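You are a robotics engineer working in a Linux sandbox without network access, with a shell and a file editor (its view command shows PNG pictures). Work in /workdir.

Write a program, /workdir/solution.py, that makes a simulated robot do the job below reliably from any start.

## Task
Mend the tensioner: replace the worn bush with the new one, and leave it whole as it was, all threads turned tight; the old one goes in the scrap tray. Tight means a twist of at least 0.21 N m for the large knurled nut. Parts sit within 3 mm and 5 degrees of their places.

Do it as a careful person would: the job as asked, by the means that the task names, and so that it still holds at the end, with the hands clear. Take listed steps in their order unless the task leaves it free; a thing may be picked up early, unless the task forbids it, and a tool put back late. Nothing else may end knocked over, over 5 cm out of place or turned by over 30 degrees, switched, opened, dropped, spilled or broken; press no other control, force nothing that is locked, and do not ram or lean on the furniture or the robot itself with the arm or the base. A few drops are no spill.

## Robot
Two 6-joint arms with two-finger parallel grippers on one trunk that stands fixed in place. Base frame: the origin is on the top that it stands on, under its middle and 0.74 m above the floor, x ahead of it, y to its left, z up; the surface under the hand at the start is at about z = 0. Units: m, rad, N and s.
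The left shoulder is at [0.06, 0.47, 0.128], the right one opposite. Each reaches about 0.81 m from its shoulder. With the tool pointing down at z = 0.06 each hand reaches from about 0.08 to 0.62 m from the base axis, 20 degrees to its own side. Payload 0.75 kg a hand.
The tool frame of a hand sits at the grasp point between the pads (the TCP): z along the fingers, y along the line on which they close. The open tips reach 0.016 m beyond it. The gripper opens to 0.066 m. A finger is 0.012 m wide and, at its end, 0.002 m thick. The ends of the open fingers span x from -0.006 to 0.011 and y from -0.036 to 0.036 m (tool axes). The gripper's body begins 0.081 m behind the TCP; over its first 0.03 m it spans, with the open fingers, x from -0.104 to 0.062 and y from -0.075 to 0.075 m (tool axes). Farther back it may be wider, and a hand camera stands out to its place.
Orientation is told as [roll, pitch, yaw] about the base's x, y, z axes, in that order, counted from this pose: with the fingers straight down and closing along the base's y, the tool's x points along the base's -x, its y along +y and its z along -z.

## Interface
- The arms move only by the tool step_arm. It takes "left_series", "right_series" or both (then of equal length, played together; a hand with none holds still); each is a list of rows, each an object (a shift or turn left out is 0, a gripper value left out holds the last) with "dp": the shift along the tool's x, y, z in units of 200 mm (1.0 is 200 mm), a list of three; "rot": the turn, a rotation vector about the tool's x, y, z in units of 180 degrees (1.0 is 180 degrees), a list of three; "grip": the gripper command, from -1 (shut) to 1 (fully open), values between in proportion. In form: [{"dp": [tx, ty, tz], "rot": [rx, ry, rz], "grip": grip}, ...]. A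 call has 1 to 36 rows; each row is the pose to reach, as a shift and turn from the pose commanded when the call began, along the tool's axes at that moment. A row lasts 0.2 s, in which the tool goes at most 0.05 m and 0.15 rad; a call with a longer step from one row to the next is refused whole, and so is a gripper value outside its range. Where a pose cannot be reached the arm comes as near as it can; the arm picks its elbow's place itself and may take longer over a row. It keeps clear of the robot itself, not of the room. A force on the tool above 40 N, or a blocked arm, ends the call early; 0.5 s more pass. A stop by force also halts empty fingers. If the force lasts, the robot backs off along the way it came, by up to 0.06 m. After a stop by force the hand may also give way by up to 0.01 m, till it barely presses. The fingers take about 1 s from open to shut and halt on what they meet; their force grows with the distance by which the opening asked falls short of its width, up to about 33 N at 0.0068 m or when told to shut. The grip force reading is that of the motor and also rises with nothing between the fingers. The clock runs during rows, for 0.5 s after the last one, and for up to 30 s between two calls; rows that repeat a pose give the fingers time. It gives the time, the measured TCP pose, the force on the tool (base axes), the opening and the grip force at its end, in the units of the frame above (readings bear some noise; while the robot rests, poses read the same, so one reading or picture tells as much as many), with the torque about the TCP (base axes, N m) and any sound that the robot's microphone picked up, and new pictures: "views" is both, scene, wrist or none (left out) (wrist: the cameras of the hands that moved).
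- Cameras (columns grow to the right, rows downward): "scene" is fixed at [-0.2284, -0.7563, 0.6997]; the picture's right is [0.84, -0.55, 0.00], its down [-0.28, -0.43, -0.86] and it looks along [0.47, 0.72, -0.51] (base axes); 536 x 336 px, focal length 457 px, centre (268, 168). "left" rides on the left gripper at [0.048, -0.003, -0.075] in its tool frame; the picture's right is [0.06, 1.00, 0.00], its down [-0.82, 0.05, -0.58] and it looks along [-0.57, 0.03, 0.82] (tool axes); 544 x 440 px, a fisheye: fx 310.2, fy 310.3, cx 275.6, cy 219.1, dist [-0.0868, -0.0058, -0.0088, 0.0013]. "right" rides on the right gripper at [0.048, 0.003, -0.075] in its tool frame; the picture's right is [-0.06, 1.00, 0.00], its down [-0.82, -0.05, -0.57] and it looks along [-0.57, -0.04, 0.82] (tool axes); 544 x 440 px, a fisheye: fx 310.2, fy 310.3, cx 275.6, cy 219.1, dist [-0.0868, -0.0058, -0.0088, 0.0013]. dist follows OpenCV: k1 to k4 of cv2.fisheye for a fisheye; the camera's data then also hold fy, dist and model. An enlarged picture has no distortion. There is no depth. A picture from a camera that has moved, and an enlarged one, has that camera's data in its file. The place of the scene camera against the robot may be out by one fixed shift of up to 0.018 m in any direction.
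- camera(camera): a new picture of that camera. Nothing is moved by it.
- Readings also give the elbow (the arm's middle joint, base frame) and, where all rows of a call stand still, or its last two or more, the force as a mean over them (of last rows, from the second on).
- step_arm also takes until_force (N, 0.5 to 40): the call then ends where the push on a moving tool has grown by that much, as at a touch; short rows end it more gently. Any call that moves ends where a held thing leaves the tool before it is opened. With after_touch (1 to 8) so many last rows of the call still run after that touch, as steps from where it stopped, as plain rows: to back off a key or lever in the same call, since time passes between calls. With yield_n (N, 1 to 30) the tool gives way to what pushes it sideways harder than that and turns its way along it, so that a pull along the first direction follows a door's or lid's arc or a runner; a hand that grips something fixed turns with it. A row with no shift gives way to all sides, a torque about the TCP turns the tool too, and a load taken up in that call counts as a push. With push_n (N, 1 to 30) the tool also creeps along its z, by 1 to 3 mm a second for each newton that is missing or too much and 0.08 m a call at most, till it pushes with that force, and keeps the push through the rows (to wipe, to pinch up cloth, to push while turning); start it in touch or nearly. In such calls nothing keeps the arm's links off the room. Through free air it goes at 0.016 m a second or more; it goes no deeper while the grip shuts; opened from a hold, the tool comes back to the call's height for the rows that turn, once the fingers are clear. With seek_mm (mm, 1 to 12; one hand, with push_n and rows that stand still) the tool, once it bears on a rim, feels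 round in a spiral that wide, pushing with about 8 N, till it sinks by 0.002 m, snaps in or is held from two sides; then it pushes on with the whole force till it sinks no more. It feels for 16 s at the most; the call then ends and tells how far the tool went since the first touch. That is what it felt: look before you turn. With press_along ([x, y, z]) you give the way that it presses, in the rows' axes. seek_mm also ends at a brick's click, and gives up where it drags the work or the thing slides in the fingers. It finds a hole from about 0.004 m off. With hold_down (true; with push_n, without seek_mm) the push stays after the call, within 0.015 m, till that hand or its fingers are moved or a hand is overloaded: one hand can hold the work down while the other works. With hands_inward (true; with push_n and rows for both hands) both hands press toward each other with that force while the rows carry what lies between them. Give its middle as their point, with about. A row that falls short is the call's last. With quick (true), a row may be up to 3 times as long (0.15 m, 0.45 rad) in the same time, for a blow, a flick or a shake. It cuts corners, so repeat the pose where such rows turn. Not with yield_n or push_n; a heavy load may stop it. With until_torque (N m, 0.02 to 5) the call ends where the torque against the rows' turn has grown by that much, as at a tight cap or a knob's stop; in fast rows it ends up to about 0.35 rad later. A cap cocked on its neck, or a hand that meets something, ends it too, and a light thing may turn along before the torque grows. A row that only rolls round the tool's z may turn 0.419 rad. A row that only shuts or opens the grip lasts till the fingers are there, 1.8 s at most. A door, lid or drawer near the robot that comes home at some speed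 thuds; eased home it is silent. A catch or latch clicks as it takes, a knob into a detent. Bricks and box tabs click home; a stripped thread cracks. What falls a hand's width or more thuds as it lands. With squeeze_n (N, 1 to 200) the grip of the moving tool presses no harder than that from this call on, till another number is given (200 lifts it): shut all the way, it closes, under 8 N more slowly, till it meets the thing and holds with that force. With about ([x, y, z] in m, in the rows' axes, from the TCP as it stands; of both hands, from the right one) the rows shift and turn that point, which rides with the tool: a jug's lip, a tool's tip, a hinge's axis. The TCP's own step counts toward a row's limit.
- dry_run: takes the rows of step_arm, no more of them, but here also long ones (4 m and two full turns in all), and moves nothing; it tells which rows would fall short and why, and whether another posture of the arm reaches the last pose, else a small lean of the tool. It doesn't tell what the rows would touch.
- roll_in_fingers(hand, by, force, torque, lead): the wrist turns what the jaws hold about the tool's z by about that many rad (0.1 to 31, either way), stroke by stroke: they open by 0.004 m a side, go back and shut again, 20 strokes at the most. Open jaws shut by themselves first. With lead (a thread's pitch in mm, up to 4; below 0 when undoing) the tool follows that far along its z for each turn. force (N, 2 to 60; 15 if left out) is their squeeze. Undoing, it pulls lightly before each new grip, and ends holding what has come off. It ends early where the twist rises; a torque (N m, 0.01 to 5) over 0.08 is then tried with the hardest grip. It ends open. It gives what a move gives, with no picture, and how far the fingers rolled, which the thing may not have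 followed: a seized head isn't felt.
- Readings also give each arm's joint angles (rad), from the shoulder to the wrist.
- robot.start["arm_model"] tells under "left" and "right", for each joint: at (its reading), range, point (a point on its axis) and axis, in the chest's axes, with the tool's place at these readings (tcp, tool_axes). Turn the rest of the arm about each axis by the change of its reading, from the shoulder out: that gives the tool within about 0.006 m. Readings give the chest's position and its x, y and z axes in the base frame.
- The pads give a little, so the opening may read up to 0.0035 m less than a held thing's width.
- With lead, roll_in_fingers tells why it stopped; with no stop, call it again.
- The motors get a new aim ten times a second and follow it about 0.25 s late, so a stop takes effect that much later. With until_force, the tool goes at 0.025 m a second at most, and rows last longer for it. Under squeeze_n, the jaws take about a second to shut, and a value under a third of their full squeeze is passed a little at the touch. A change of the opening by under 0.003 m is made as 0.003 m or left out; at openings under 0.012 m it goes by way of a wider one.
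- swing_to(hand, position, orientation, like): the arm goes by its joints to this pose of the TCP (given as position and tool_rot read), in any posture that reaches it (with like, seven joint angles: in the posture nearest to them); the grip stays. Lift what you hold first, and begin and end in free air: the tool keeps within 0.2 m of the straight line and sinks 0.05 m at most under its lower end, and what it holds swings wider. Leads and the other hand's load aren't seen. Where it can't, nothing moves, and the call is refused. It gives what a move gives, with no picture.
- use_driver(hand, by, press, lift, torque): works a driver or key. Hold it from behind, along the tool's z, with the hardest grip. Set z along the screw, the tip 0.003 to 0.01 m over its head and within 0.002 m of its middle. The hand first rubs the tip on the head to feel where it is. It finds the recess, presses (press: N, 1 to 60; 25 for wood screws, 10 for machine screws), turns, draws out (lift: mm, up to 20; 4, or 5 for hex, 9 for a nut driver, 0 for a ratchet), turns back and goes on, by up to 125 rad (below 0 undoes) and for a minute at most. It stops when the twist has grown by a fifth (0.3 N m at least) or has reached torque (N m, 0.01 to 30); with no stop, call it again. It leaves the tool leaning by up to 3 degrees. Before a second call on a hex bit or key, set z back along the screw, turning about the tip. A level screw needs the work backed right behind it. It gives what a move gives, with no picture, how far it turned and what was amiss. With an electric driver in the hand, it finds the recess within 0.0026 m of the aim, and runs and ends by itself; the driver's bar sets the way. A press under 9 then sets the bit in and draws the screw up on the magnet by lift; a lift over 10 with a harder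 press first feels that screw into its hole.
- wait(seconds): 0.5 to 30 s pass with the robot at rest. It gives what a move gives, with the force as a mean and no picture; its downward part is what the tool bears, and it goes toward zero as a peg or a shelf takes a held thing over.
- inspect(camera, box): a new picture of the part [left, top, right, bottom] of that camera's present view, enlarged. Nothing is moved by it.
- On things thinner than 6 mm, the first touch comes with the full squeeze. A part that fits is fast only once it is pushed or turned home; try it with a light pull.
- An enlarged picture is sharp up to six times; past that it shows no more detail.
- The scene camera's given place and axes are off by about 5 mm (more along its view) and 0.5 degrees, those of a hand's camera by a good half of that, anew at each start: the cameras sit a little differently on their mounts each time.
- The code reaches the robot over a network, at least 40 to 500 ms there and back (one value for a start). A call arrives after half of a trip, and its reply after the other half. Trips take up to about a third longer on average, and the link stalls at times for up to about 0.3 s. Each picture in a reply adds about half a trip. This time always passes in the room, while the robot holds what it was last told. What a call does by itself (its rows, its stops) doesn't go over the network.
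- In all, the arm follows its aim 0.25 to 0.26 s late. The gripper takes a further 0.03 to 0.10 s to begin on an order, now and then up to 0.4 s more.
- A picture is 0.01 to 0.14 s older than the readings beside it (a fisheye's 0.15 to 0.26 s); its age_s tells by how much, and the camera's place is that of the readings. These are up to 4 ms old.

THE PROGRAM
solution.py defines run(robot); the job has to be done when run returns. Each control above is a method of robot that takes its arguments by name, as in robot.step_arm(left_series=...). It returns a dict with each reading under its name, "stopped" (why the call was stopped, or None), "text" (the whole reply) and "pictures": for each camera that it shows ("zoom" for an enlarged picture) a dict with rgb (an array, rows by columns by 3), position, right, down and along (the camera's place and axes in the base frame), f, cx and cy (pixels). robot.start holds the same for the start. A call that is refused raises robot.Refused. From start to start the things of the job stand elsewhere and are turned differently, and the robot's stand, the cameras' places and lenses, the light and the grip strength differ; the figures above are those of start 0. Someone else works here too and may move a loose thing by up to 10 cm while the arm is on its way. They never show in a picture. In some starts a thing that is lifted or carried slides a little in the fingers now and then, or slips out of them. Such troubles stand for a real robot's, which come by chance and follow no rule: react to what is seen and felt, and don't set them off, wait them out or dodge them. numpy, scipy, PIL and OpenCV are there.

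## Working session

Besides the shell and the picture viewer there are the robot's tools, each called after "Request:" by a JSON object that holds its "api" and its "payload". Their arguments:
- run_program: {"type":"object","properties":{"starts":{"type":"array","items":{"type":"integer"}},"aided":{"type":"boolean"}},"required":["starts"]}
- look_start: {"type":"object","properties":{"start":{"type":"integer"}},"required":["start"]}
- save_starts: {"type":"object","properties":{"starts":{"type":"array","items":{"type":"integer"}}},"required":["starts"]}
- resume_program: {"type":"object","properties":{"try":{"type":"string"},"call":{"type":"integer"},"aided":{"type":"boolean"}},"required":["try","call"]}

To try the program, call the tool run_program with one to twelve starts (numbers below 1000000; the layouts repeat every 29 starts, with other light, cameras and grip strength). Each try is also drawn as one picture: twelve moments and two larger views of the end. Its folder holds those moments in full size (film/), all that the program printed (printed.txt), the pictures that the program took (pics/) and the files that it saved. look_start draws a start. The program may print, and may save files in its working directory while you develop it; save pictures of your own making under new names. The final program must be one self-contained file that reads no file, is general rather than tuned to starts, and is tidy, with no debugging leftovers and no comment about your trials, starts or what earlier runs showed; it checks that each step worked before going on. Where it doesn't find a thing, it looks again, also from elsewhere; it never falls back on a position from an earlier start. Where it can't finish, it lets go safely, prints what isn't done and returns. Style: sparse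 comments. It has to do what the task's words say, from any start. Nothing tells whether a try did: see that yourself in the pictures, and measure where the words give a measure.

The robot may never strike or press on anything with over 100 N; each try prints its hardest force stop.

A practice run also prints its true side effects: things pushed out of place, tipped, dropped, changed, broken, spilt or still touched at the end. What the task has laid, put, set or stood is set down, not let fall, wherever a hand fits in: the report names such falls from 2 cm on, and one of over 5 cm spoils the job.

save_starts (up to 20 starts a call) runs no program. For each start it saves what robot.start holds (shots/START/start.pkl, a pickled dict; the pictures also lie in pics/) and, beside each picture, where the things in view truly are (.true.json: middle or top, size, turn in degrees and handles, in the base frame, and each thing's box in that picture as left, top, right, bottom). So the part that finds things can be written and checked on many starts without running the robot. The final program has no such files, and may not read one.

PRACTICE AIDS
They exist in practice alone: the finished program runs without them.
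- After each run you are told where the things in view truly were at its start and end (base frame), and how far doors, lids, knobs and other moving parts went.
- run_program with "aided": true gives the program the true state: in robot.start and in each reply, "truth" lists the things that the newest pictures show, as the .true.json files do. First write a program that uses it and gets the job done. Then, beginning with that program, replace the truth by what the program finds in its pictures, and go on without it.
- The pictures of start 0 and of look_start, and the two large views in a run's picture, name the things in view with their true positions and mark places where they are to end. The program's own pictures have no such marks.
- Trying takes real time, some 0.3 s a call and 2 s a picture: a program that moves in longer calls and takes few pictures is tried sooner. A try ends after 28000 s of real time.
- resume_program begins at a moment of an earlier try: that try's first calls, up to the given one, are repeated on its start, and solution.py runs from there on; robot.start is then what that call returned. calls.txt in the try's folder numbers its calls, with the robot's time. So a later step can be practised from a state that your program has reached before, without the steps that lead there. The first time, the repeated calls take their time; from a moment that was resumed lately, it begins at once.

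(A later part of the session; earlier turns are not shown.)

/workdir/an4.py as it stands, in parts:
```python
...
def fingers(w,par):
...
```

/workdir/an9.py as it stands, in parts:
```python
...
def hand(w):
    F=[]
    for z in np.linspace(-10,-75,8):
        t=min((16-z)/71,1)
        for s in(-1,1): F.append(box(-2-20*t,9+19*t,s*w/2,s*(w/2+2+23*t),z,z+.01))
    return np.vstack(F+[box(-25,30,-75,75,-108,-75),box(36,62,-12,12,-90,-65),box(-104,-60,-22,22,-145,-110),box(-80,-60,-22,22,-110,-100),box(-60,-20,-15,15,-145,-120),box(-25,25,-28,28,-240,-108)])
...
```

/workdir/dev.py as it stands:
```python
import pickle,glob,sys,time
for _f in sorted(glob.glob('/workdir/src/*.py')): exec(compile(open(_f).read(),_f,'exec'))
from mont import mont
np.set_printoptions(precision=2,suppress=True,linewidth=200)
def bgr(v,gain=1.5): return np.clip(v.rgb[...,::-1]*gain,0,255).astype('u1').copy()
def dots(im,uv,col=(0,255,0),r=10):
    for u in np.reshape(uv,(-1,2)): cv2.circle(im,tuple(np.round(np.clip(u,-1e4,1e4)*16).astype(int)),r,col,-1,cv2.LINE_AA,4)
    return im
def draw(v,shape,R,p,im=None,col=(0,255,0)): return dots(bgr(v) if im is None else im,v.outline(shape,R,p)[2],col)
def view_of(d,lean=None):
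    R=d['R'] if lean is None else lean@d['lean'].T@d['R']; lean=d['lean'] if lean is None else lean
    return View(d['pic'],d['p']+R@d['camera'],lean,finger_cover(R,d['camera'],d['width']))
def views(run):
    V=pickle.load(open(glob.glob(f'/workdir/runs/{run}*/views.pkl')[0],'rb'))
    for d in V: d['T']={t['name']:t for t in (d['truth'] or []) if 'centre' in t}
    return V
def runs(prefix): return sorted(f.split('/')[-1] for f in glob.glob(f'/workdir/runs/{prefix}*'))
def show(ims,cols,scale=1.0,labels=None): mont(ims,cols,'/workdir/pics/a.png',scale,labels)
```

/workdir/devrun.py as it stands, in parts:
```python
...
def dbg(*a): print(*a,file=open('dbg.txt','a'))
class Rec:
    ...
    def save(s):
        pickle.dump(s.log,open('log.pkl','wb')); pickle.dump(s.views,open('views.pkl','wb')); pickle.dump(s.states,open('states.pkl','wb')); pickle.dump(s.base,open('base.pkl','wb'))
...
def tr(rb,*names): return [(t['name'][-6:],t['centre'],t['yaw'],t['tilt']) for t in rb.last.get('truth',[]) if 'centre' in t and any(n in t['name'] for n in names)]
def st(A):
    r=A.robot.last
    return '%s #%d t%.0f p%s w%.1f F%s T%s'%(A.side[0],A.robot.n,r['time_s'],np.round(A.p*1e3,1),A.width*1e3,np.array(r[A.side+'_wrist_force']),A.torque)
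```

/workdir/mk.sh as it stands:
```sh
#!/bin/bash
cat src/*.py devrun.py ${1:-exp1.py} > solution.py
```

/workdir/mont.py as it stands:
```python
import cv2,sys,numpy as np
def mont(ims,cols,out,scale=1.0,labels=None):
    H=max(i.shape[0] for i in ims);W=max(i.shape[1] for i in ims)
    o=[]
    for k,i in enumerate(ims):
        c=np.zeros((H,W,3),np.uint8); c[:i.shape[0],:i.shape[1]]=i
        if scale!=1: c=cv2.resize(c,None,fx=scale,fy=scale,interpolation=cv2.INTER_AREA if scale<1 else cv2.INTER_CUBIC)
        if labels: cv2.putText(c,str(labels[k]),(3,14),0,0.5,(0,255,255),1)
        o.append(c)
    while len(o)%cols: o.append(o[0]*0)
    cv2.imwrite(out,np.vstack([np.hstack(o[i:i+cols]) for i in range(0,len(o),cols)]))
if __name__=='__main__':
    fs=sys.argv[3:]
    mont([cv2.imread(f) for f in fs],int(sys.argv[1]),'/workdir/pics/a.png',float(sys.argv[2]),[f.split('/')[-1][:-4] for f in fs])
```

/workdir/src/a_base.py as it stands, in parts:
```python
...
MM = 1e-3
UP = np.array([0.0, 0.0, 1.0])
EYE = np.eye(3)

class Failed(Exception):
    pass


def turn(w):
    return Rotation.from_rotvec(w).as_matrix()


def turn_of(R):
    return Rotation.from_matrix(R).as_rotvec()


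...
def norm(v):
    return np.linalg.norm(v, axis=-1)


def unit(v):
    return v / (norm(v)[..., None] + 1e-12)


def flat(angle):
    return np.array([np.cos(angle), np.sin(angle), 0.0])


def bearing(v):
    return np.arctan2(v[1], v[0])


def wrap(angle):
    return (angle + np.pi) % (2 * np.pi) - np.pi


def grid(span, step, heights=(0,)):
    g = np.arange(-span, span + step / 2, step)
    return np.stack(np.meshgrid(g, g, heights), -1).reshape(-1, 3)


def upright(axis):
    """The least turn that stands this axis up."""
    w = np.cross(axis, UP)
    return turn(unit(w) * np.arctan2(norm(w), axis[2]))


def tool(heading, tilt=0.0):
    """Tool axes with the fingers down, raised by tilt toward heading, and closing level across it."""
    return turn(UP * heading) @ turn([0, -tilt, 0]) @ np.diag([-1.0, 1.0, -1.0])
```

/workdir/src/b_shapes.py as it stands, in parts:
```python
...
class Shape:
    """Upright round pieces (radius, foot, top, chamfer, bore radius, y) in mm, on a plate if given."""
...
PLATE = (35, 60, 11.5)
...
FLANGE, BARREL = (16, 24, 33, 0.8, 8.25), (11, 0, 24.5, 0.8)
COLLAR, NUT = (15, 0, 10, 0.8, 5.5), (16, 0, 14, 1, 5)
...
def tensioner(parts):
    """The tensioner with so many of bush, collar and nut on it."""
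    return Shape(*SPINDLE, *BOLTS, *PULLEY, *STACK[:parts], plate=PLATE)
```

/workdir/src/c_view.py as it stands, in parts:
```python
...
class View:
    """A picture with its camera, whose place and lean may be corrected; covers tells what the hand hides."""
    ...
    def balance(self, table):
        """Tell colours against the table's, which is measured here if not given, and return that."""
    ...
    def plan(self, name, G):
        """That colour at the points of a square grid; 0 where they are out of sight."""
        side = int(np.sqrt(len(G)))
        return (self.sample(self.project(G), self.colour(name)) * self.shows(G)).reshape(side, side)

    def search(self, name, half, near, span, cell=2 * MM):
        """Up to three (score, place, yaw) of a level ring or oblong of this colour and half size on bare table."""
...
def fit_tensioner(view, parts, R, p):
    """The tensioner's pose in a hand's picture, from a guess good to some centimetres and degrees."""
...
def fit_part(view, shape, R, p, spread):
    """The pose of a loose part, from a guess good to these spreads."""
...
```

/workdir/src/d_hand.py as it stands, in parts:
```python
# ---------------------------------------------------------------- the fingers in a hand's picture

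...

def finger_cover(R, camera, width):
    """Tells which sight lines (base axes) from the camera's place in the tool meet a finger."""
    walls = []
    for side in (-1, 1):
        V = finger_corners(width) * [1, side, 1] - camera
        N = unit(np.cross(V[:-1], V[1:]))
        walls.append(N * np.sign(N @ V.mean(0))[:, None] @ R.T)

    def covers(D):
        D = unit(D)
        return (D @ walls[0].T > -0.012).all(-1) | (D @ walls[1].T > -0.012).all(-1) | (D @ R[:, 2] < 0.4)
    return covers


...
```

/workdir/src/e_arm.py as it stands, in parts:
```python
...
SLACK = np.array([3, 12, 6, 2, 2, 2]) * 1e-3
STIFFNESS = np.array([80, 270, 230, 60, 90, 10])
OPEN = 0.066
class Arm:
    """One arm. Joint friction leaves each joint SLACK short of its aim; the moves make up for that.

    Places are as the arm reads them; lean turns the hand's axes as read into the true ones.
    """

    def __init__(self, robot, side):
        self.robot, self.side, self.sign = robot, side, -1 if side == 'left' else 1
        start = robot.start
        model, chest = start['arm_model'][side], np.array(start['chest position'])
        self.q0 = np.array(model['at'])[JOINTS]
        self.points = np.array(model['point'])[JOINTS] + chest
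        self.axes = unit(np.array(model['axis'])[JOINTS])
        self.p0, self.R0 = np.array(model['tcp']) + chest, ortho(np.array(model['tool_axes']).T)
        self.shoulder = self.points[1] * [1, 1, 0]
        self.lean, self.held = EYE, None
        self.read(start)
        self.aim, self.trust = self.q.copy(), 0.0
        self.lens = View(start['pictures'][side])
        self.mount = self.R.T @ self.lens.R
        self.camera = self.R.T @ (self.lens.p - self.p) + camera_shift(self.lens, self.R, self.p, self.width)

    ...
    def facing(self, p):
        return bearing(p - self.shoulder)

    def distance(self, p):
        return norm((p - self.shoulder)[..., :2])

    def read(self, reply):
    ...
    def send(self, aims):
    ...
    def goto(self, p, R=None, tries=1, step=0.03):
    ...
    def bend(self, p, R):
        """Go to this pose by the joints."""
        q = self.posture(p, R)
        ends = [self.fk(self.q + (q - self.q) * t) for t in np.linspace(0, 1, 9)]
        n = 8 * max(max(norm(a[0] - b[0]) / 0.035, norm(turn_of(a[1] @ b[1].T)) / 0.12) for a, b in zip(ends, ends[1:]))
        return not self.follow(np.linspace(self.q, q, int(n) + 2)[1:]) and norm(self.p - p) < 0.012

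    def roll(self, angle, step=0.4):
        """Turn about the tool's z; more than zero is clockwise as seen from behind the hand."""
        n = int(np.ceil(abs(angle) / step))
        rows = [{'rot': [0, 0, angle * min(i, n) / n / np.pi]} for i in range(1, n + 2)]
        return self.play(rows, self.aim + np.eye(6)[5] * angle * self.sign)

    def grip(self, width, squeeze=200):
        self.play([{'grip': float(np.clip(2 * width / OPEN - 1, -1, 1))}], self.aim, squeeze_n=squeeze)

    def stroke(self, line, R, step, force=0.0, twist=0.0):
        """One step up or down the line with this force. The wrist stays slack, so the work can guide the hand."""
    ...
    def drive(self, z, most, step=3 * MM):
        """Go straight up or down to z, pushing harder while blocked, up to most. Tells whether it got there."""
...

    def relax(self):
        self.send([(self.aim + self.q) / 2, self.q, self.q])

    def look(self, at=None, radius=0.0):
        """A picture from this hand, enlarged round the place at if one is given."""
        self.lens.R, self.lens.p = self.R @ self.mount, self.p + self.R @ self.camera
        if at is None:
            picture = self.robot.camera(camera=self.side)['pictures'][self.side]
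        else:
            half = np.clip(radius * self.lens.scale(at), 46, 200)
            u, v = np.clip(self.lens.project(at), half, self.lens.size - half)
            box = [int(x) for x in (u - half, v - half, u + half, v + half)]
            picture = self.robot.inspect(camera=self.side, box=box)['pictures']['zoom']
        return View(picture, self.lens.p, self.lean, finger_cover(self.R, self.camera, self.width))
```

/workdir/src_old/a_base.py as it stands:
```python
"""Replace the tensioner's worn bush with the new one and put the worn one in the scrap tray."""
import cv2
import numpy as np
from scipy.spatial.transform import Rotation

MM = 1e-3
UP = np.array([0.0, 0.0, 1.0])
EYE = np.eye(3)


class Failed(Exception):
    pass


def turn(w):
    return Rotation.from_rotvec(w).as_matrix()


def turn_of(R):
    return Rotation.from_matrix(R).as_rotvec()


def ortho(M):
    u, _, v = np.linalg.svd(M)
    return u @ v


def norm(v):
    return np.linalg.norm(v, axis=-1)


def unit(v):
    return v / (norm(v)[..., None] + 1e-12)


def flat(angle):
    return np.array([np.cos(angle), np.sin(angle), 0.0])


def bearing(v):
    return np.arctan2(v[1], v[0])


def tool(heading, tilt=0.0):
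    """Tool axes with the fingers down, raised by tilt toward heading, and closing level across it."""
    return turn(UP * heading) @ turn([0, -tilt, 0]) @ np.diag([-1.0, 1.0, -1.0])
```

```bash
cd /workdir && python3 - <<'EOF'
s=open('src/d_hand.py').read()
s=s.replace("# ---------------------------------------------------------------- the fingers in a hand's picture","# ---------------------------------------------------------------- the hand's own shape")
s=s.replace('''def finger_cover(R, camera, width):
    """Tells which sight lines (base axes) from the camera's place in the tool meet a finger."""
    walls = []''','''def hand_cover(R, camera, width, balls=()):
    """Tells which sight lines (base axes) from the camera's place in the tool meet a finger or a held ball."""
    walls = []''')
s=s.replace('''        return (D @ walls[0].T > -0.012).all(-1) | (D @ walls[1].T > -0.012).all(-1) | (D @ R[:, 2] < 0.4)
''','''        hidden = (D @ walls[0].T > -0.012).all(-1) | (D @ walls[1].T > -0.012).all(-1) | (D @ R[:, 2] < 0.4)
        for middle, radius in balls:
            hidden |= norm(np.cross(D, R @ (middle - camera))) < radius
        return hidden
''')
s=s.rstrip()+'''


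def clearance(p, R, width, balls):
    """The least gap between the hand at this pose and these balls (x, y, z, radius)."""
    w = width / MM / 2
    x0, x1, y, z0, z1 = np.array([(-4, 11, w + 7, -2, 16), (-12, 19, w + 16, -28, -2), (-22, 28, w + 25, -75, -28),
                                  (-25, 30, 75, -108, -75), (36, 62, 12, -90, -65), (-104, 0, 22, -145, -105),
                                  (-35, 35, 35, -220, -108)]).T * MM
    C = ((balls[:, :3] - p) @ R)[:, None]
    return (norm(C - np.clip(C, np.c_[x0, -y, z0], np.c_[x1, y, z1])) - balls[:, 3:]).min()
'''
open('src/d_hand.py','w').write(s)
s=open('src/e_arm.py').read()
s=s.replace('''    def look(self, at=None, radius=0.0):
        """A picture from this hand, enlarged round the place at if one is given."""''','''    def look(self, at=None, radius=0.0, past_load=True):
        """A picture from this hand, enlarged round the place at if one is given."""''')
s=s.replace('''        return View(picture, self.lens.p, self.lean, finger_cover(self.R, self.camera, self.width))
''','''        load = self.held.balls() if self.held and past_load else ()
        view = View(picture, self.lens.p, self.lean, hand_cover(self.R, self.camera, self.width, load))
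        self.table = view.balance(self.table)
        return view
''')
s=s.replace("self.lean, self.held = EYE, None","self.lean, self.held, self.table, self.site, self.yaw = EYE, None, None, None, 0.0")
s=s.replace('''    def roll(self, angle, step=0.4):''','''    def roll(self, angle, step=0.4, **options):''')
s=s.replace("self.aim + np.eye(6)[5] * angle * self.sign)","self.aim + np.eye(6)[5] * angle * self.sign, **options)")
s=s.replace('''    def relax(self):''','''    def press(self, force):
        self.send([self.aim + self.J[:3].T @ force / STIFFNESS * t for t in (0.3, 0.6, 1, 1)])

    def relax(self):''')
s=s.replace('''    Places are as the arm reads them; lean turns the hand's axes as read into the true ones.
''','''    Places are as this arm reads them, site and yaw being the tensioner's. lean turns the hand's axes as
    read into the true ones.
''')
open('src/e_arm.py','w').write(s)
EOF
sed -i 's/finger_cover/hand_cover/' dev.py
cat > src/f_bench.py <<'EOF'
# ---------------------------------------------------------------- finding and carrying

FLOOR = grid(0.45, 5 * MM) + [0.15, 0, 0]
MAST = np.array([(-0.3 * max(z - 0.06, 0), 0, z, np.interp(z, (0.04, 0.11, 0.14), (0.047, 0.036, 0.022)))
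                 for z in np.arange(0.01, 0.45, 0.015)])
LOOKOUTS = [(0.2, 0.09, 0.0), (0.32, 0.05, 0.0), (0.12, 0.2, 0.7), (0.25, 0.26, 0.0), (0.15, 0.03, -0.6)]
TRAY = (0.065, 0.055)
UPRIGHT_REACH, TILTED_REACH = 0.54, 0.62
CLEAR = 0.105


class Part:
    """place: its foot while it is on the table. axes and foot: its pose in the hand while it is held."""

    def __init__(self, name, colour, shape, seat, bite):
        self.name, self.colour, self.shape, self.seat = name, colour, shape, seat
        self.radius, _, self.height = shape.pieces[0, :3]
        self.grip_height = self.height - bite
        self.place = self.axes = self.foot = None

    def balls(self):
        return [(self.foot + self.axes[:, 2] * (foot + top) / 2, np.hypot(r, (top - foot) / 2) + MM)
                for r, foot, top in self.shape.pieces[:, :3]]

    def grasp(self, foot, R):
        """The TCP's place for gripping the part that stands at foot."""
        return foot + UP * self.grip_height - R @ [1.5 * MM, 0, 16 * MM]

    def carried(self, foot, R):
        """The hand's pose, near the axes R, that holds the part upright at foot."""
        R = upright(R @ self.axes[:, 2]) @ R
        return foot - R @ self.foot, R


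class Bench:
    def __init__(self, robot):
        self.left, self.right = self.arms = Arm(robot, 'left'), Arm(robot, 'right')
        self.nut = Part('nut', 'black', Shape(NUT), 70 * MM, 12.5 * MM)
        self.collar = Part('collar', 'steel', Shape(COLLAR), 60 * MM, 8 * MM)
        self.worn = Part('worn bush', 'brown', Shape(FLANGE, BARREL), 26 * MM, 7.5 * MM)
        self.new = Part('new bush', 'brass', Shape(FLANGE, BARREL), 26 * MM, 7 * MM)
        self.parts = [self.nut, self.collar, self.worn, self.new]
        self.stack = [self.worn, self.collar, self.nut]
        self.tray = None
        self.bare = False

    def other(self, arm):
        return self.right if arm is self.left else self.left

    def rise(self, arm, z):
        if arm.p[2] < z - 0.01:
            arm.goto(np.r_[arm.p[:2], z])

    def rest(self, arm):
        home = arm.shoulder + flat(arm.sign * 0.6) * 0.27 + UP * 0.3
        if norm(arm.p - home) > 0.02:
            self.rise(arm, 0.13)
            arm.bend(home, tool(arm.sign * 0.6))

    def travel(self, arm, p, R):
        """Go above everything on the table to this pose, with the other arm out of the way."""
        self.rest(self.other(arm))
        self.rise(arm, 0.145 if arm.held in (self.worn, self.new) else 0.125)
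        if not arm.bend(p, R):
            self.expect(arm, arm.goto(p, R), 'the %s arm did not get where it was sent' % arm.side)

    def expect(self, arm, fine, complaint):
        if arm.held and arm.width < 0.018:
            raise Dropped(arm)
        if not fine:
            raise Failed(complaint)

    def obstacles(self, arm, but=None):
        balls = [MAST] + [[*(part.place + UP * z), 0.018] for part in self.parts for z in (0, part.height - 0.012)
                          if part is not but and part.place is not None]
        if but is not None:
            balls += [[*(arm.site + UP * z), r] for z, r in ((0.037, 0.031), (0.06, 0.018), (0.076, 0.018))]
        if self.tray:
            middle, yaw = self.tray
            G = grid(1, 0.125)
            rim = G[abs(G).max(1) == 1] * [*TRAY, 0] @ turn(UP * yaw).T
            balls += [[*(middle + p)[:2], arm.site[2] + 0.022, 0.008] for p in rim]
        return np.vstack(balls)

    def stance(self, arm, part, foot, tilt=0.0):
        """The hand's axes for gripping the part at foot, turned so as to keep clear of what stands around."""
        balls = self.obstacles(arm, part if norm((foot - arm.site)[:2]) > 0.02 else None)

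        def merit(swing):
            R = tool(arm.facing(foot) + swing, tilt)
            return min(clearance(part.grasp(foot, R), R, 0.05, balls), 0.025) - 0.002 * abs(swing)
        widest = 0.6 if tilt > 0.05 else 2.6
        return tool(arm.facing(foot) + max(np.arange(-widest, widest + 0.1, 0.2), key=merit), tilt)

    def tilt_for(self, arm, *places):
        return float(np.clip((max(map(arm.distance, places)) - UPRIGHT_REACH) / 0.2, 0, 0.5))

    def sight_tensioner(self, arm, view=None, least=0.33):
        """Measure the tensioner anew, and with it how the hand leans. Tells whether it was seen."""
        view = view or arm.look()
        R, p, score = fit_tensioner(view, len(self.stack), turn(UP * arm.yaw), arm.site)
        if score < least:
            return False
        fix = upright(R[:, 2])
        arm.site, arm.yaw = arm.p + fix @ (p - arm.p), bearing(fix @ R[:, 0])
        arm.lean, arm.R = fix @ arm.lean, fix @ arm.R
        view.p, view.R = arm.p + fix @ (view.p - arm.p), fix @ view.R
        return True

    def find_tensioner(self, arm, view):
        guesses = [(place * [1, 1, 0], yaw) for score, place, yaw
                   in view.search('green', np.array(PLATE[:2]) * MM, np.array([0.15, 0, 0.012]), 0.4, 4 * MM) if score > 0.45]
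        known = [(a.site, a.yaw) for a in (arm, self.other(arm)) if a.site is not None]
        for arm.site, arm.yaw in known[:1] or guesses:
            if self.sight_tensioner(arm, view, 0.42):
                return
        arm.site, arm.yaw = known[0] if known else (None, 0.0)

    def survey(self, parts, tray=False):
        """Look over the table from one place after another till these things and the tensioner are found."""
        for part in parts:
            part.place = None
        self.tray = None if tray else self.tray
        for x, y, swing in LOOKOUTS:
            for arm in self.arms:
                spot = np.array([x, y if arm is self.left else -y - 0.12, 0.3])
                self.travel(arm, spot, tool(arm.sign * (np.pi / 2 - swing)))
                view = arm.look()
                self.find_tensioner(arm, view)
                if arm.site is None:
                    continue
                floor = np.array([0.15, 0, arm.site[2]])
                self.bare |= view.plan('table', FLOOR + UP * floor[2]) > 0
                for part in parts:
                    score, top, _ = view.search(part.colour, (part.radius,), floor + UP * (part.height - 3 * MM), 0.42)[0]
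                    if score > 0.5 and part.place is None:
                        part.place = np.r_[top[:2], floor[2]]
                if tray:
                    self.sight_tray(view, floor, 0.42, 0.55 if self.tray is None else 0.7)
                if all(part.place is not None for part in parts) and self.tray and self.right.site is not None:
                    return
        missing = [part.name for part in parts if part.place is None] + ['tray'] * (not self.tray)
        raise Failed('not found: ' + (', '.join(missing) if self.right.site is not None else 'tensioner'))

    def sight_tray(self, view, near, span, least):
        score, place, yaw = view.search('red', TRAY, near + UP * 0.022, span, 4 * MM)[0]
        if score > least:
            self.tray = place - UP * 0.022, yaw
        return score > least

    def sight(self, arm, part, span=0.0):
        """Measure the part where it stands on the table, searching so far round its last place."""
        top = part.place + UP * part.height
        view = arm.look() if span else arm.look(top, 0.035)
        guesses = [p for score, p, _ in view.search(part.colour, (part.radius,), top, span) if score > 0.4] if span else [top]
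        for guess in guesses:
            _, p, score = fit_part(view, part.shape, EYE, np.r_[guess[:2], part.place[2]], [0.01, 0.01, 0.004, 0.02, 0.02, 0.01])
            if score > 0.3:
                part.place = p
                return True
        return False

    def sight_held(self, arm):
        """Measure how the held part sits in the fingers."""
        self.expect(arm, True, '')
        part = arm.held
        R, p = arm.R @ part.axes, arm.p + arm.R @ part.foot
        view = arm.look(p + R[:, 2] * part.height * 0.7, 0.03, past_load=False)
        R, p, score = fit_part(view, part.shape, R, p, [0.003, 0.001, 0.0015, 0.01, 0.04, 0.01])
        if score > 0.3:
            part.axes, part.foot = arm.R.T @ R, arm.R.T @ (p - arm.p)

    def close_on(self, arm, part, foot):
        """Shut the fingers; tells whether they hold the part."""
        arm.grip(0)
        if not -3.5 * MM < arm.width - 2 * part.radius < 0.5 * MM:
            return False
        arm.held, part.place = part, None
        part.axes = arm.R.T @ turn(UP * (bearing(arm.R[:, 1]) - np.pi / 2))
        part.foot = arm.R.T @ (foot - arm.p) * [1, 0, 1]
        return True

    def let_go(self, arm):
        arm.relax()
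        arm.held = None
        arm.grip(0.048)

    def pick(self, arm, part, tilt=0.0):
        """Take the part from the table; tells whether the hand has it. If not, its place is found anew."""
        part.place = np.r_[part.place[:2], arm.site[2]]
        planned, R = part.place, self.stance(arm, part, part.place, tilt)
        arm.grip(0.054)
        self.travel(arm, part.grasp(np.r_[planned[:2], 0], R) + UP * (0.125 - part.grip_height), R)
        for span, gap in ((0.14, 0.05), (0.02, 0.017), (0, 0)):
            if not self.sight(arm, part, span) and not (span == 0.02 and self.sight(arm, part)):
                self.survey([part])
                return False
            if norm((part.place - planned)[:2]) > 0.03:
                return False
            if not arm.goto(part.grasp(part.place, R) + UP * gap, R, tries=1 if gap > 0.02 else 2, step=0.02):
                return False
        foot = part.place
        if not self.close_on(arm, part, foot):
            arm.grip(0.054)
            return False
        arm.goto(arm.p + UP * 0.02, step=0.01)
        self.sight_held(arm)
        return True

    def free_spot(self, near, reaches, apart=0.1):
        """The bare place closest to near that these arms reach and that leaves room for a hand."""
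        room = cv2.distanceTransform(self.bare.astype('u1'), cv2.DIST_L2, 3).ravel() * 5 * MM
        gaps = [room - 0.04, norm(FLOOR) - 0.125, norm((FLOOR - self.left.site)[:, :2]) - apart]
        gaps += [norm((FLOOR - part.place)[:, :2]) - 0.07 for part in self.parts if part.place is not None]
        gaps += [reach - arm.distance(FLOOR) for arm, reach in reaches] + [self.left.distance(FLOOR) - 0.22]
        gap = np.min(gaps, 0)
        if gap.max() < -0.01:
            raise Failed('no free place on the table')
        return FLOOR[np.argmax(20 * np.minimum(gap, 0) + 2 * np.minimum(gap, 0.015) - norm(FLOOR - near))]

    def set_down(self, arm, spot, R):
        """Lower the held part till it stands on what lies at spot, and leave it there."""
        part = arm.held
        self.expect(arm, arm.goto(*part.carried(spot + UP * 0.012, R), step=0.02), 'no way down for the ' + part.name)
        self.expect(arm, not arm.drive(arm.p[2] - 0.032, 4, 4 * MM), 'nothing to stand the %s on' % part.name)
        part.place = arm.p + arm.R @ part.foot
        self.let_go(arm)
        arm.goto(arm.p + UP * 0.045, step=0.02)

    def park(self, arm, near, reaches, apart=0.1):
        """Stand the held part on a free place of the table."""
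        part = arm.held
        for _ in range(4):
            spot = self.free_spot(near, reaches, apart) + UP * arm.site[2]
            R = self.stance(arm, part, spot, np.arccos(np.clip(-part.axes[2, 2], -1, 1)) * (arm.tilted))
            self.travel(arm, *part.carried(spot + UP * CLEAR, R))
            taken = (arm.look().plan('table', FLOOR + UP * spot[2]) < 0) & (norm(FLOOR - spot) < 0.035).reshape(self.bare.shape)
            if taken.sum() < 8:
                self.sight_held(arm)
                self.set_down(arm, spot, R)
                self.sight(arm, part, 0.03)
                return
            self.bare &= ~taken
        raise Failed('no free place for the ' + part.name)
EOF
```

```text
(no output)
```

```bash
cd /workdir && python3 - <<'EOF'
s=open('src/f_bench.py').read()
s=s.replace('''    def __init__(self, name, colour, shape, seat, bite):
        self.name, self.colour, self.shape, self.seat = name, colour, shape, seat
''','''    def __init__(self, name, colour, shape, seat, bite, offset=2 * MM):
        self.name, self.colour, self.shape, self.seat = name, colour, shape, seat
''')
s=s.replace("self.grip_height = self.height - bite\n","self.grip_height, self.offset, self.tilt = self.height - bite, offset, 0.0\n")
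s=s.replace("R @ [1.5 * MM, 0, 16 * MM]","R @ [self.offset, 0, 16 * MM]")
s=s.replace("70 * MM, 12.5 * MM)","70 * MM, 12.5 * MM, 0.5 * MM)")
s=s.replace("def stance(self, arm, part, foot, tilt=0.0):","def stance(self, arm, part, foot):")
s=s.replace("tool(arm.facing(foot) + swing, tilt)","tool(arm.facing(foot) + swing, part.tilt)")
s=s.replace("widest = 0.6 if tilt > 0.05","widest = 0.6 if part.tilt > 0.05").replace("key=merit), tilt)","key=merit), part.tilt)")
s=s.replace('''        part.place = np.r_[part.place[:2], arm.site[2]]
        planned, R = part.place, self.stance(arm, part, part.place, tilt)''','''        part.place, part.tilt = np.r_[part.place[:2], arm.site[2]], tilt
        planned, R = part.place, self.stance(arm, part, part.place)''')
s=s.replace("R = self.stance(arm, part, spot, np.arccos(np.clip(-part.axes[2, 2], -1, 1)) * (arm.tilted))","R = self.stance(arm, part, spot)")
s=s.replace('''    def travel(self, arm, p, R):
        """Go above everything on the table to this pose, with the other arm out of the way."""
        self.rest(self.other(arm))
''','''    def travel(self, arm, p, R, alone=True):
        """Go above everything on the table to this pose, with the other arm out of the way."""
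        if alone:
            self.rest(self.other(arm))
''')
open('src/f_bench.py','w').write(s)
s=open('src/e_arm.py').read()
s=s.replace("self.aim, self.trust = self.q.copy(), 0.0\n        else:","self.aim, self.trust = self.q + SAG, 0.0\n        else:")
s=s.replace("STIFFNESS = ","SAG = np.array([0, 12, 4, 0, 4, 0]) * 1e-3\nSTIFFNESS = ")
open('src/e_arm.py','w').write(s)
s=open('src/a_base.py').read()
s=s.replace('''class Failed(Exception):
    pass
''','''class Failed(Exception):
    pass


class Dropped(Exception):
    pass
''')
open('src/a_base.py','w').write(s)
EOF
cat > src/g_job.py <<'EOF'
# ---------------------------------------------------------------- the job

PITCH, STUD_TOP, THREAD_TOP = 1.5 * MM, 87 * MM, 78 * MM
HOLD_TILT = np.radians(72)
HOLD_WAY = [(0.08, 0.08), (0.06, 0.04), (0.035, 0.008), (0.03, 0), (0, 0)]


class Job(Bench):
    def look_round(self):
        for arm in self.arms:
            facing = arm.facing(arm.p)
            arm.goto(arm.shoulder + flat(facing) * 0.33 + UP * 0.32, tool(facing))
        self.survey([self.new], tray=True)

    def approach(self, R, heights, alone=True):
        """Come down over the spindle through these heights of the TCP, measuring at each."""
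        arm = self.left
        self.travel(arm, arm.site + UP * heights[0], R, alone)
        seen = self.sight_tensioner(arm)
        for z in heights[1:]:
            self.expect(arm, seen and arm.goto(arm.site + UP * z, R), 'lost the way to the tensioner')
            seen = self.sight_tensioner(arm)

    def grip_on_spindle(self, part, R, lift=0.0):
        arm = self.left
        for dz in (0, 1.5 * MM, -1.5 * MM):
            foot = arm.site + UP * (part.seat + lift)
            if arm.goto(part.grasp(foot, R) + UP * dz, R, tries=3, step=0.015) and self.close_on(arm, part, foot):
                return
            arm.grip(0.046)
            arm.goto(arm.site + UP * 0.11, R, step=0.015)
            self.sight_tensioner(arm)
        raise Failed('no grip on the ' + part.name)

    def foot_height(self):
        arm = self.left
        return (arm.p + arm.R @ arm.held.foot - arm.site)[2]

    def slide_to(self, height, most, step=4 * MM):
        """Slide the held part along the spindle till its foot is at this height."""
        arm = self.left
        arrived = arm.drive(arm.p[2] + height - self.foot_height(), most, step)
        self.expect(arm, True, '')
        return arrived

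    def lift_off(self):
        part = self.left.held
        if not self.slide_to(STUD_TOP + 7 * MM, 14, 6 * MM):
            raise Failed('the %s sticks on the spindle' % part.name)
        self.stack.remove(part)
        self.left.relax()
        self.left.goto(self.left.p + UP * 0.012)
        self.sight_held(self.left)

    def put_aside(self):
        arm = self.left
        self.park(arm, arm.site + unit(arm.shoulder - arm.site) * 0.13, [(arm, UPRIGHT_REACH)])

    def sweep(self):
        """The lowest and highest heading between which the left hand can turn on the nut, clear of the mast."""
        arm = self.left
        headings = arm.facing(arm.site) + np.linspace(-2.7, 2.7, 55)
        free = [clearance(arm.site + UP * 0.088, tool(h), 0.046, MAST) > 0.014 for h in headings]
        runs = np.split(headings, np.flatnonzero(np.diff(free)) + 1)[0 if free[0] else 1::2]
        return max(runs, key=len)[[0, -1]]

    def take_off_nut(self):
        arm, (low, high), turns = self.left, self.sweep(), 0.0
        arm.grip(0.046)
        self.approach(tool(low), (0.15, 0.112))
        while turns < 14:
            self.grip_on_spindle(self.nut, tool(low), min(turns * PITCH, THREAD_TOP - self.nut.seat))
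            arm.roll(low - high)
            turns += (high - low) / (2 * np.pi)
            if turns > 4.5 and self.slide_to(self.foot_height() + 9 * MM, 6):
                self.lift_off()
                return self.put_aside()
            self.let_go(arm)
            arm.roll(high - low)
        raise Failed('the nut does not come off')

    def take_off_collar(self):
        arm = self.left
        R = self.stance(arm, self.collar, arm.site + UP * self.collar.seat)
        self.approach(R, (0.14, 0.1))
        self.grip_on_spindle(self.collar, R)
        self.lift_off()
        self.put_aside()

    def holding(self, heading, back=0.0, up=0.0):
        """The right hand's pose on the pulley's rim, or so far back and up from it."""
        R = tool(heading, HOLD_TILT)
        return self.right.site + UP * (0.0425 + up) + flat(heading) * (0.003 - back) - R @ [0.0033, 0, 0.016], R

    def lane(self):
        """The heading in which the right hand can best lie beside the pulley, and the gap it then keeps."""
        arm = self.right
        balls, facing = self.obstacles(arm), arm.facing(arm.site)
        gaps = {swing: min(clearance(*self.holding(facing + swing, *at), OPEN, balls) for at in HOLD_WAY)
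                for swing in np.linspace(-0.7, 0.7, 15)}
        swing = max(gaps, key=lambda s: min(gaps[s], 0.025) - 0.01 * abs(s))
        return facing + swing, gaps[swing]

    def hold_pulley(self):
        arm = self.right
        facing = arm.facing(arm.site)
        for _ in range(2):
            self.travel(arm, arm.site - flat(facing) * 0.16 + UP * 0.22, tool(facing))
            arm.grip(OPEN)
            view = arm.look()
            self.sight_tensioner(arm, view, 0.42)
            self.sight_tray(view, self.tray[0], 0.13, 0.6)
            score, top, _ = view.search('brass', (self.new.radius,), self.new.place + UP * 0.03, 0.13)[0]
            if score > 0.5:
                self.new.place = top - UP * 0.03
            heading, gap = self.lane()
            if gap > 0.015 or (self.new.place - arm.site) @ flat(facing) > 0:
                break
            self.fetch(self.new)
            self.put_aside()
        self.expect(arm, gap > 0, 'no room beside the pulley')
        self.travel(arm, *self.holding(facing, 0.09, 0.11))
        for back, up in HOLD_WAY:
            arrived = arm.goto(*self.holding(heading, back, up), tries=2, step=0.02 if up else 0.01)
            self.expect(arm, arrived and (not up or self.sight_tensioner(arm, least=0.3)), 'lost the way to the pulley')
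        arm.grip(0)
        self.expect(arm, arm.width > 0.053, 'no grip on the pulley')
        arm.press(-15 * UP)
        return heading

    def leave_pulley(self, heading):
        arm = self.right
        arm.relax()
        arm.grip(OPEN)
        for back, up in HOLD_WAY[-3::-1]:
            arm.goto(*self.holding(heading, back, up + 0.005), step=0.015)
        arm.goto(*self.holding(arm.facing(arm.site), 0.1, 0.13))
        self.rest(arm)

    def beside(self, heading):
        """The left hand's axes over the spindle while the right hand lies in this heading."""
        arm, holder = self.left, self.right
        hand = [(-0.082, 0, -0.125), (-0.06, 0, -0.125), (0, -0.05, -0.09), (0, 0, -0.09), (0, 0.05, -0.09)]
        balls = np.vstack([MAST, np.c_[holder.p + hand @ holder.R.T, np.full(len(hand), 0.03)]])
        headings = [h for h in heading + np.linspace(-0.9, 0.9, 19) if abs(wrap(h - arm.facing(arm.site))) < 2.65]
        return tool(max(headings, key=lambda h: min(clearance(arm.site + UP * z, tool(h + twist), 0.046, balls)
                                                    for z in (0.067, 0.11) for twist in (-0.25, 0.25))))

    def work(self, height, force=6.0):
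        """Work the tight bush up or down to this height, twisting it to and fro."""
        arm = self.left
        line, R, way = arm.p, arm.R, np.sign(height - self.foot_height())
        for i in range(45):
            left = (height - self.foot_height()) * way
            if left < MM:
                break
            arm.stroke(line, R, way * 2 * MM, way * force, 0.25 * (-1) ** i)
            self.expect(arm, True, '')
            gain = left - (height - self.foot_height()) * way
            force = np.clip(force + (2 if gain < 1.5 * MM else -4 if gain > 5 * MM else 0), 0, 22)
        arm.stroke(line, R, 0.0)
        return left < MM

    def take_out_bush(self):
        arm = self.left
        heading = self.hold_pulley()
        R = self.beside(heading)
        self.approach(R, (0.15, 0.11, 0.085), alone=False)
        self.grip_on_spindle(self.worn, R)
        if not self.work(54 * MM):
            raise Failed('the worn bush does not come out')
        self.lift_off()
        self.travel(arm, arm.p + unit(arm.shoulder - arm.site) * 0.12, arm.R, alone=False)
        self.leave_pulley(heading)

    def fetch(self, part, arm=None, to=None):
        """Get the part into the hand (the left one, held upright), by way of the table where it stands too far."""
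        arm = arm or self.left
        for _ in range(8):
            near = arm.distance(part.place) < (UPRIGHT_REACH + 0.008 if to is None else TILTED_REACH)
            if near:
                if self.pick(arm, part, 0.0 if to is None else self.tilt_for(arm, part.place, to)):
                    return
                continue
            carrier = arm if arm.distance(part.place) < TILTED_REACH else self.other(arm)
            if self.pick(carrier, part, max(self.tilt_for(carrier, part.place), 0.0 if carrier is arm else 0.2)):
                reaches = [(arm, UPRIGHT_REACH - 0.02), (carrier, UPRIGHT_REACH + 0.2 * part.tilt)]
                self.park(carrier, arm.site + unit(arm.shoulder - arm.site) * 0.13, reaches, 0.08)
        raise Failed('could not pick up the ' + part.name)

    def scrap_bush(self):
        arm, part = self.right, self.worn
        self.park(self.left, arm.shoulder, [(self.left, UPRIGHT_REACH), (arm, TILTED_REACH - 0.03)], 0.08)
        self.fetch(part, arm, self.tray[0])
        for gap in (CLEAR, 0.06):
            spot = np.r_[self.tray[0][:2], arm.site[2] + 4 * MM]
            R = tool(arm.facing(spot), part.tilt)
            self.travel(arm, *part.carried(spot + UP * CLEAR, R))
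            self.expect(arm, self.sight_tray(arm.look(), spot, 0.14, 0.45), 'lost sight of the tray')
        self.sight_held(arm)
        self.set_down(arm, np.r_[self.tray[0][:2], spot[2]], R)
        self.rest(arm)

    def thread_on(self, part, R, entry):
        """Lower the held part over the edge of the spindle at the height entry."""
        arm = self.left
        for dx, dy in ((0, 0), (1.5, 0), (-1.5, 0), (0, 1.5), (0, -1.5), (3, 0), (-3, 0)):
            self.sight_held(arm)
            self.sight_tensioner(arm)
            foot = arm.site + UP * (entry + 3 * MM) + R @ [dx * MM, dy * MM, 0]
            self.expect(arm, arm.goto(*part.carried(foot, R), tries=4, step=0.01), 'no way down for the ' + part.name)
            if self.slide_to(entry - 7 * MM, 4, 3 * MM) or self.foot_height() < entry - 4.5 * MM:
                return
            self.slide_to(entry + 4 * MM, 8)
        raise Failed('the %s does not go on' % part.name)

    def bring_over(self, part, R):
        arm = self.left
        self.travel(arm, *part.carried(arm.site + UP * (CLEAR + 0.005), R))
        self.sight_held(arm)
        self.expect(arm, self.sight_tensioner(arm), 'lost sight of the tensioner')
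        arm.goto(*part.carried(arm.site + UP * (STUD_TOP + 7 * MM), R), tries=2)

    def withdraw(self, part):
        arm = self.left
        self.let_go(arm)
        self.stack.append(part)
        arm.goto(arm.site + UP * 0.125, step=0.015)

    def fit_bush(self):
        arm, part = self.left, self.new
        self.fetch(part)
        R = self.stance(arm, part, arm.site + UP * part.seat)
        self.bring_over(part, R)
        self.sight_tensioner(arm)
        arm.goto(*part.carried(arm.site + UP * 0.067, R), tries=2, step=0.01)
        self.thread_on(part, R, 60 * MM)
        self.slide_to(part.seat - 4 * MM, 30, 3 * MM)
        self.withdraw(part)

    def fit_collar(self):
        arm, part = self.left, self.collar
        self.fetch(part)
        R = self.stance(arm, part, arm.site + UP * part.seat)
        self.bring_over(part, R)
        self.thread_on(part, R, STUD_TOP)
        self.slide_to(part.seat - 6 * MM, 6)
        self.withdraw(part)

    def start_nut(self):
        arm, part = self.left, self.nut
        self.fetch(part)
        R = tool(self.sweep()[1])
        self.bring_over(part, R)
        self.thread_on(part, R, STUD_TOP)
        self.slide_to(THREAD_TOP - 5 * MM, 4)
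EOF
cat >> devrun.py <<'EOF'
def trace(cls,name,after):
    f=getattr(cls,name)
    def g(s,*a,**k):
        r=f(s,*a,**k); after(s,r,*a,**k); return r
    setattr(cls,name,g)
def deg(R): return np.degrees(turn_of(R))
_ft,_fp=fit_tensioner,fit_part
def fit_tensioner(v,n,R0,p0):
    R,p,s=_ft(v,n,R0,p0); dbg('   T',n,'%.2f'%s,'d',(p+R[:,2]*.06-p0-UP*.06)*1e3,deg(R@R0.T)); RB.views[-1].setdefault('fits',[]).append((tensioner(n),R,p,s,v.p,v.R)); return R,p,s
def fit_part(v,sh,R0,p0,sp):
    R,p,s=_fp(v,sh,R0,p0,sp); dbg('   P v%d %.2f'%(len(RB.views)-1,s),'d',R0.T@(p-p0)*1e3,deg(R0.T@R)); RB.views[-1].setdefault('fits',[]).append((sh,R,p,s,v.p,v.R)); return R,p,s
trace(Arm,'goto',lambda A,r,p,*a,**k: (r and norm(A.p-p)<2e-3) or dbg(' goto',r,(A.p-p)*1e3,st(A)))
trace(Arm,'stroke',lambda A,r,line,R,step,force=0,twist=0: dbg('    s%.0f f%.0f'%(step*1e3,force),(A.p-line)*1e3,'foot%.1f'%((A.p+A.R@A.held.foot-A.site)[2]*1e3) if A.held else '',np.array(A.robot.last[A.side+'_wrist_force']),A.torque[2]))
trace(Arm,'roll',lambda A,r,a,*b,**k: dbg(' roll%.2f'%a,r,st(A),'lag%.0f'%((A.aim-A.q)[5]*1e3)))
trace(Bench,'close_on',lambda J,r,A,part,foot: dbg(' close',part.name,r,st(A)))
trace(Bench,'sight_held',lambda J,r,A: dbg('  held',A.held.foot*1e3,deg(A.held.axes@np.diag([-1.,1,-1])),tr(A.robot,A.held.name)))
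trace(Bench,'set_down',lambda J,r,A,spot,R: dbg(' set',spot,st(A)))
trace(Bench,'survey',lambda J,r,*a,**k: dbg(' survey',[A.site for A in J.arms],[deg(A.lean) for A in J.arms],J.new.place,J.tray))
trace(Job,'lane',lambda J,r: dbg(' lane',r))
def keep(J):
    for A in J.arms: A.robot=None
    RB.states[RB.n]=pickle.dumps({'job':{k:v for k,v in J.__dict__.items()}}) if 0 else dump(J)
    for A in J.arms: A.robot=RB
def dump(J):
    name=lambda x: J.parts.index(x) if x is not None else None
    return pickle.dumps(dict(arms=[{k:v for k,v in A.__dict__.items() if k in('aim','trust','lean','table','site','yaw')}|{'held':name(A.held)} for A in J.arms],
      parts=[{k:v for k,v in P.__dict__.items() if k in('place','axes','foot','tilt')} for P in J.parts],stack=[name(p) for p in J.stack],
      rest={k:v for k,v in J.__dict__.items() if k in('tray','bare')}))
def begin(robot,run=None,n=None):
    global RB
    if not run: RB=Rec(robot); return Job(RB)
    base=pickle.load(open('/workdir/runs/%s/base.pkl'%run,'rb')); RB=Rec(robot,base); now=RB.start; RB.start=base; J=Job(RB)
    S=pickle.loads(pickle.load(open('/workdir/runs/%s/states.pkl'%run,'rb'))[n])
    for A,d in zip(J.arms,S['arms']): A.__dict__.update(d); A.held=None if d['held'] is None else J.parts[d['held']]; A.read(now)
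    for P,d in zip(J.parts,S['parts']): P.__dict__.update(d)
    J.stack=[J.parts[i] for i in S['stack']]; J.__dict__.update(S['rest'])
    return J
def steps(J,*names):
    for n in names:
        RB.states[RB.n]=dump(J); dbg('=====',n,'call',RB.n,'t',RB.last['time_s']); getattr(J,n)()
    RB.states[RB.n]=dump(J); dbg('===== end call',RB.n,'t',RB.last['time_s'])
EOF
python3 - <<'EOF'
s=open('/workdir/devrun.py').read()
i=s.index('def keep(J)'); j=s.index('def dump(J)')
open('/workdir/devrun.py','w').write(s[:i]+s[j:])
EOF
cat > exp1.py <<'EOF'
def run(robot):
  J=begin(robot)
  try: steps(J,'look_round','take_off_nut','take_off_collar','take_out_bush','scrap_bush','fit_bush','fit_collar','start_nut')
  finally: RB.save()
EOF
./mk.sh; python3 -c "import solution"
```

```text
(no output)
```

Request:
{"api": "run_program", "payload": {"starts": [43], "aided": true}}

```text
start 43: the program crashed; ended at 285 s after 174 calls; force stops 0; side effects: none; picture: runs/026_start43/film.png
truly, at the start (base frame, m): jockey pulley middle [0.26, 0.09, 0.037], turned -90.0 degrees; new bush middle [0.161, 0.098, 0.017], turned 56.0 degrees; steel end collar middle [0.26, 0.09, 0.065], turned -90.0 degrees; large knurled nut middle [0.26, 0.09, 0.077], turned -90.0 degrees; worn bush middle [0.26, 0.09, 0.043], turned -90.0 degrees; scrap tray top [0.233, -0.179, 0.004], turned -55.0 degrees; leaflet middle [0.518, 0.124, 0.133], turned -78.0 degrees; scrap tray middle [0.233, -0.179, 0.015], turned -55.0 degrees
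truly, at the end (base frame, m): jockey pulley middle [0.26, 0.089, 0.037], turned -88.0 degrees; new bush middle [0.161, 0.098, 0.017], turned 56.0 degrees; steel end collar middle [0.129, 0.239, 0.005], turned -102.0 degrees; large knurled nut middle [0.202, 0.202, 0.007], turned 120.0 degrees; worn bush middle [0.158, -0.044, 0.017], turned -171.0 degrees; scrap tray top [0.233, -0.179, 0.004], turned -55.0 degrees; scrap tray middle [0.233, -0.179, 0.015], turned -55.0 degrees; leaflet middle [0.518, 0.124, 0.133], turned -78.0 degrees
Traceback (most recent call last):
  File "solution.py", line 1158, in run
    try: steps(J,'look_round','take_off_nut','take_off_collar','take_out_bush','scrap_bush','fit_bush','fit_collar','start_nut')
         ~~~~~^^^^^^^^^^^^^^^^^^^^^^^^^^^^^^^^^^^^^^^^^^^^^^^^^^^^^^^^^^^^^^^^^^^^^^^^^^^^^^^^^^^^^^^^^^^^^^^^^^^^^^^^^^^^^^^^^^
  File "solution.py", line 1154, in steps
    RB.states[RB.n]=dump(J); dbg('=====',n,'call',RB.n,'t',RB.last['time_s']); getattr(J,n)()
                                                                               ~~~~~~~~~~~~^^
  File "solution.py", line 1027, in scrap_bush
    self.park(self.left, arm.shoulder, [(self.left, UPRIGHT_REACH), (arm, TILTED_REACH - 0.03)], 0.08)
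    ~~~~~~~~~^^^^^^^^^^^^^^^^^^^^^^^^^^^^^^^^^^^^^^^^^^^^^^^^^^^^^^^^^^^^^^^^^^^^^^^^^^^^^^^^^^^^^^^^^
  File "solution.py", line 826, in park
    self.travel(arm, *part.carried(spot + UP * CLEAR, R))
    ~~~~~~~~~~~^^^^^^^^^^^^^^^^^^^^^^^^^^^^^^^^^^^^^^^^^^
  File "solution.py", line 655, in travel
    self.expect(arm, arm.goto(p, R), 'the %s arm did not get where it was sent' % arm.side)
    ~~~~~~~~~~~^^^^^^^^^^^^^^^^^^^^^^^^^^^^^^^^^^^^^^^^^^^^^^^^^^^^^^^^^^^^^^^^^^^^^^^^^^^^
  File "solution.py", line 659, in expect
    raise Dropped(arm)
<run_path>.Dropped: <<run_path>.Arm object at 0x7fec84edd940>

During handling of the above exception, another exception occurred:

Traceback (most recent call last):
  File "solution.py", line 1159, in run
    finally: RB.save()
             ~~~~~~~^^
  File "solution.py", line 1108, in save
    pickle.dump(s.log,open('log.pkl','wb')); pickle.dump(s.views,open('views.pkl','wb')); pickle.dump(s.states,open('states.pkl','wb')); pickle.dump(s.base,open('base.pkl','wb'))
                                             ~~~~~~~~~~~^^^^^^^^^^^^^^^^^^^^^^^^^^^^^^^^
_pickle.PicklingError: Can't pickle <class '<run_path>.Shape'>: import of module '<run_path>' failed
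```

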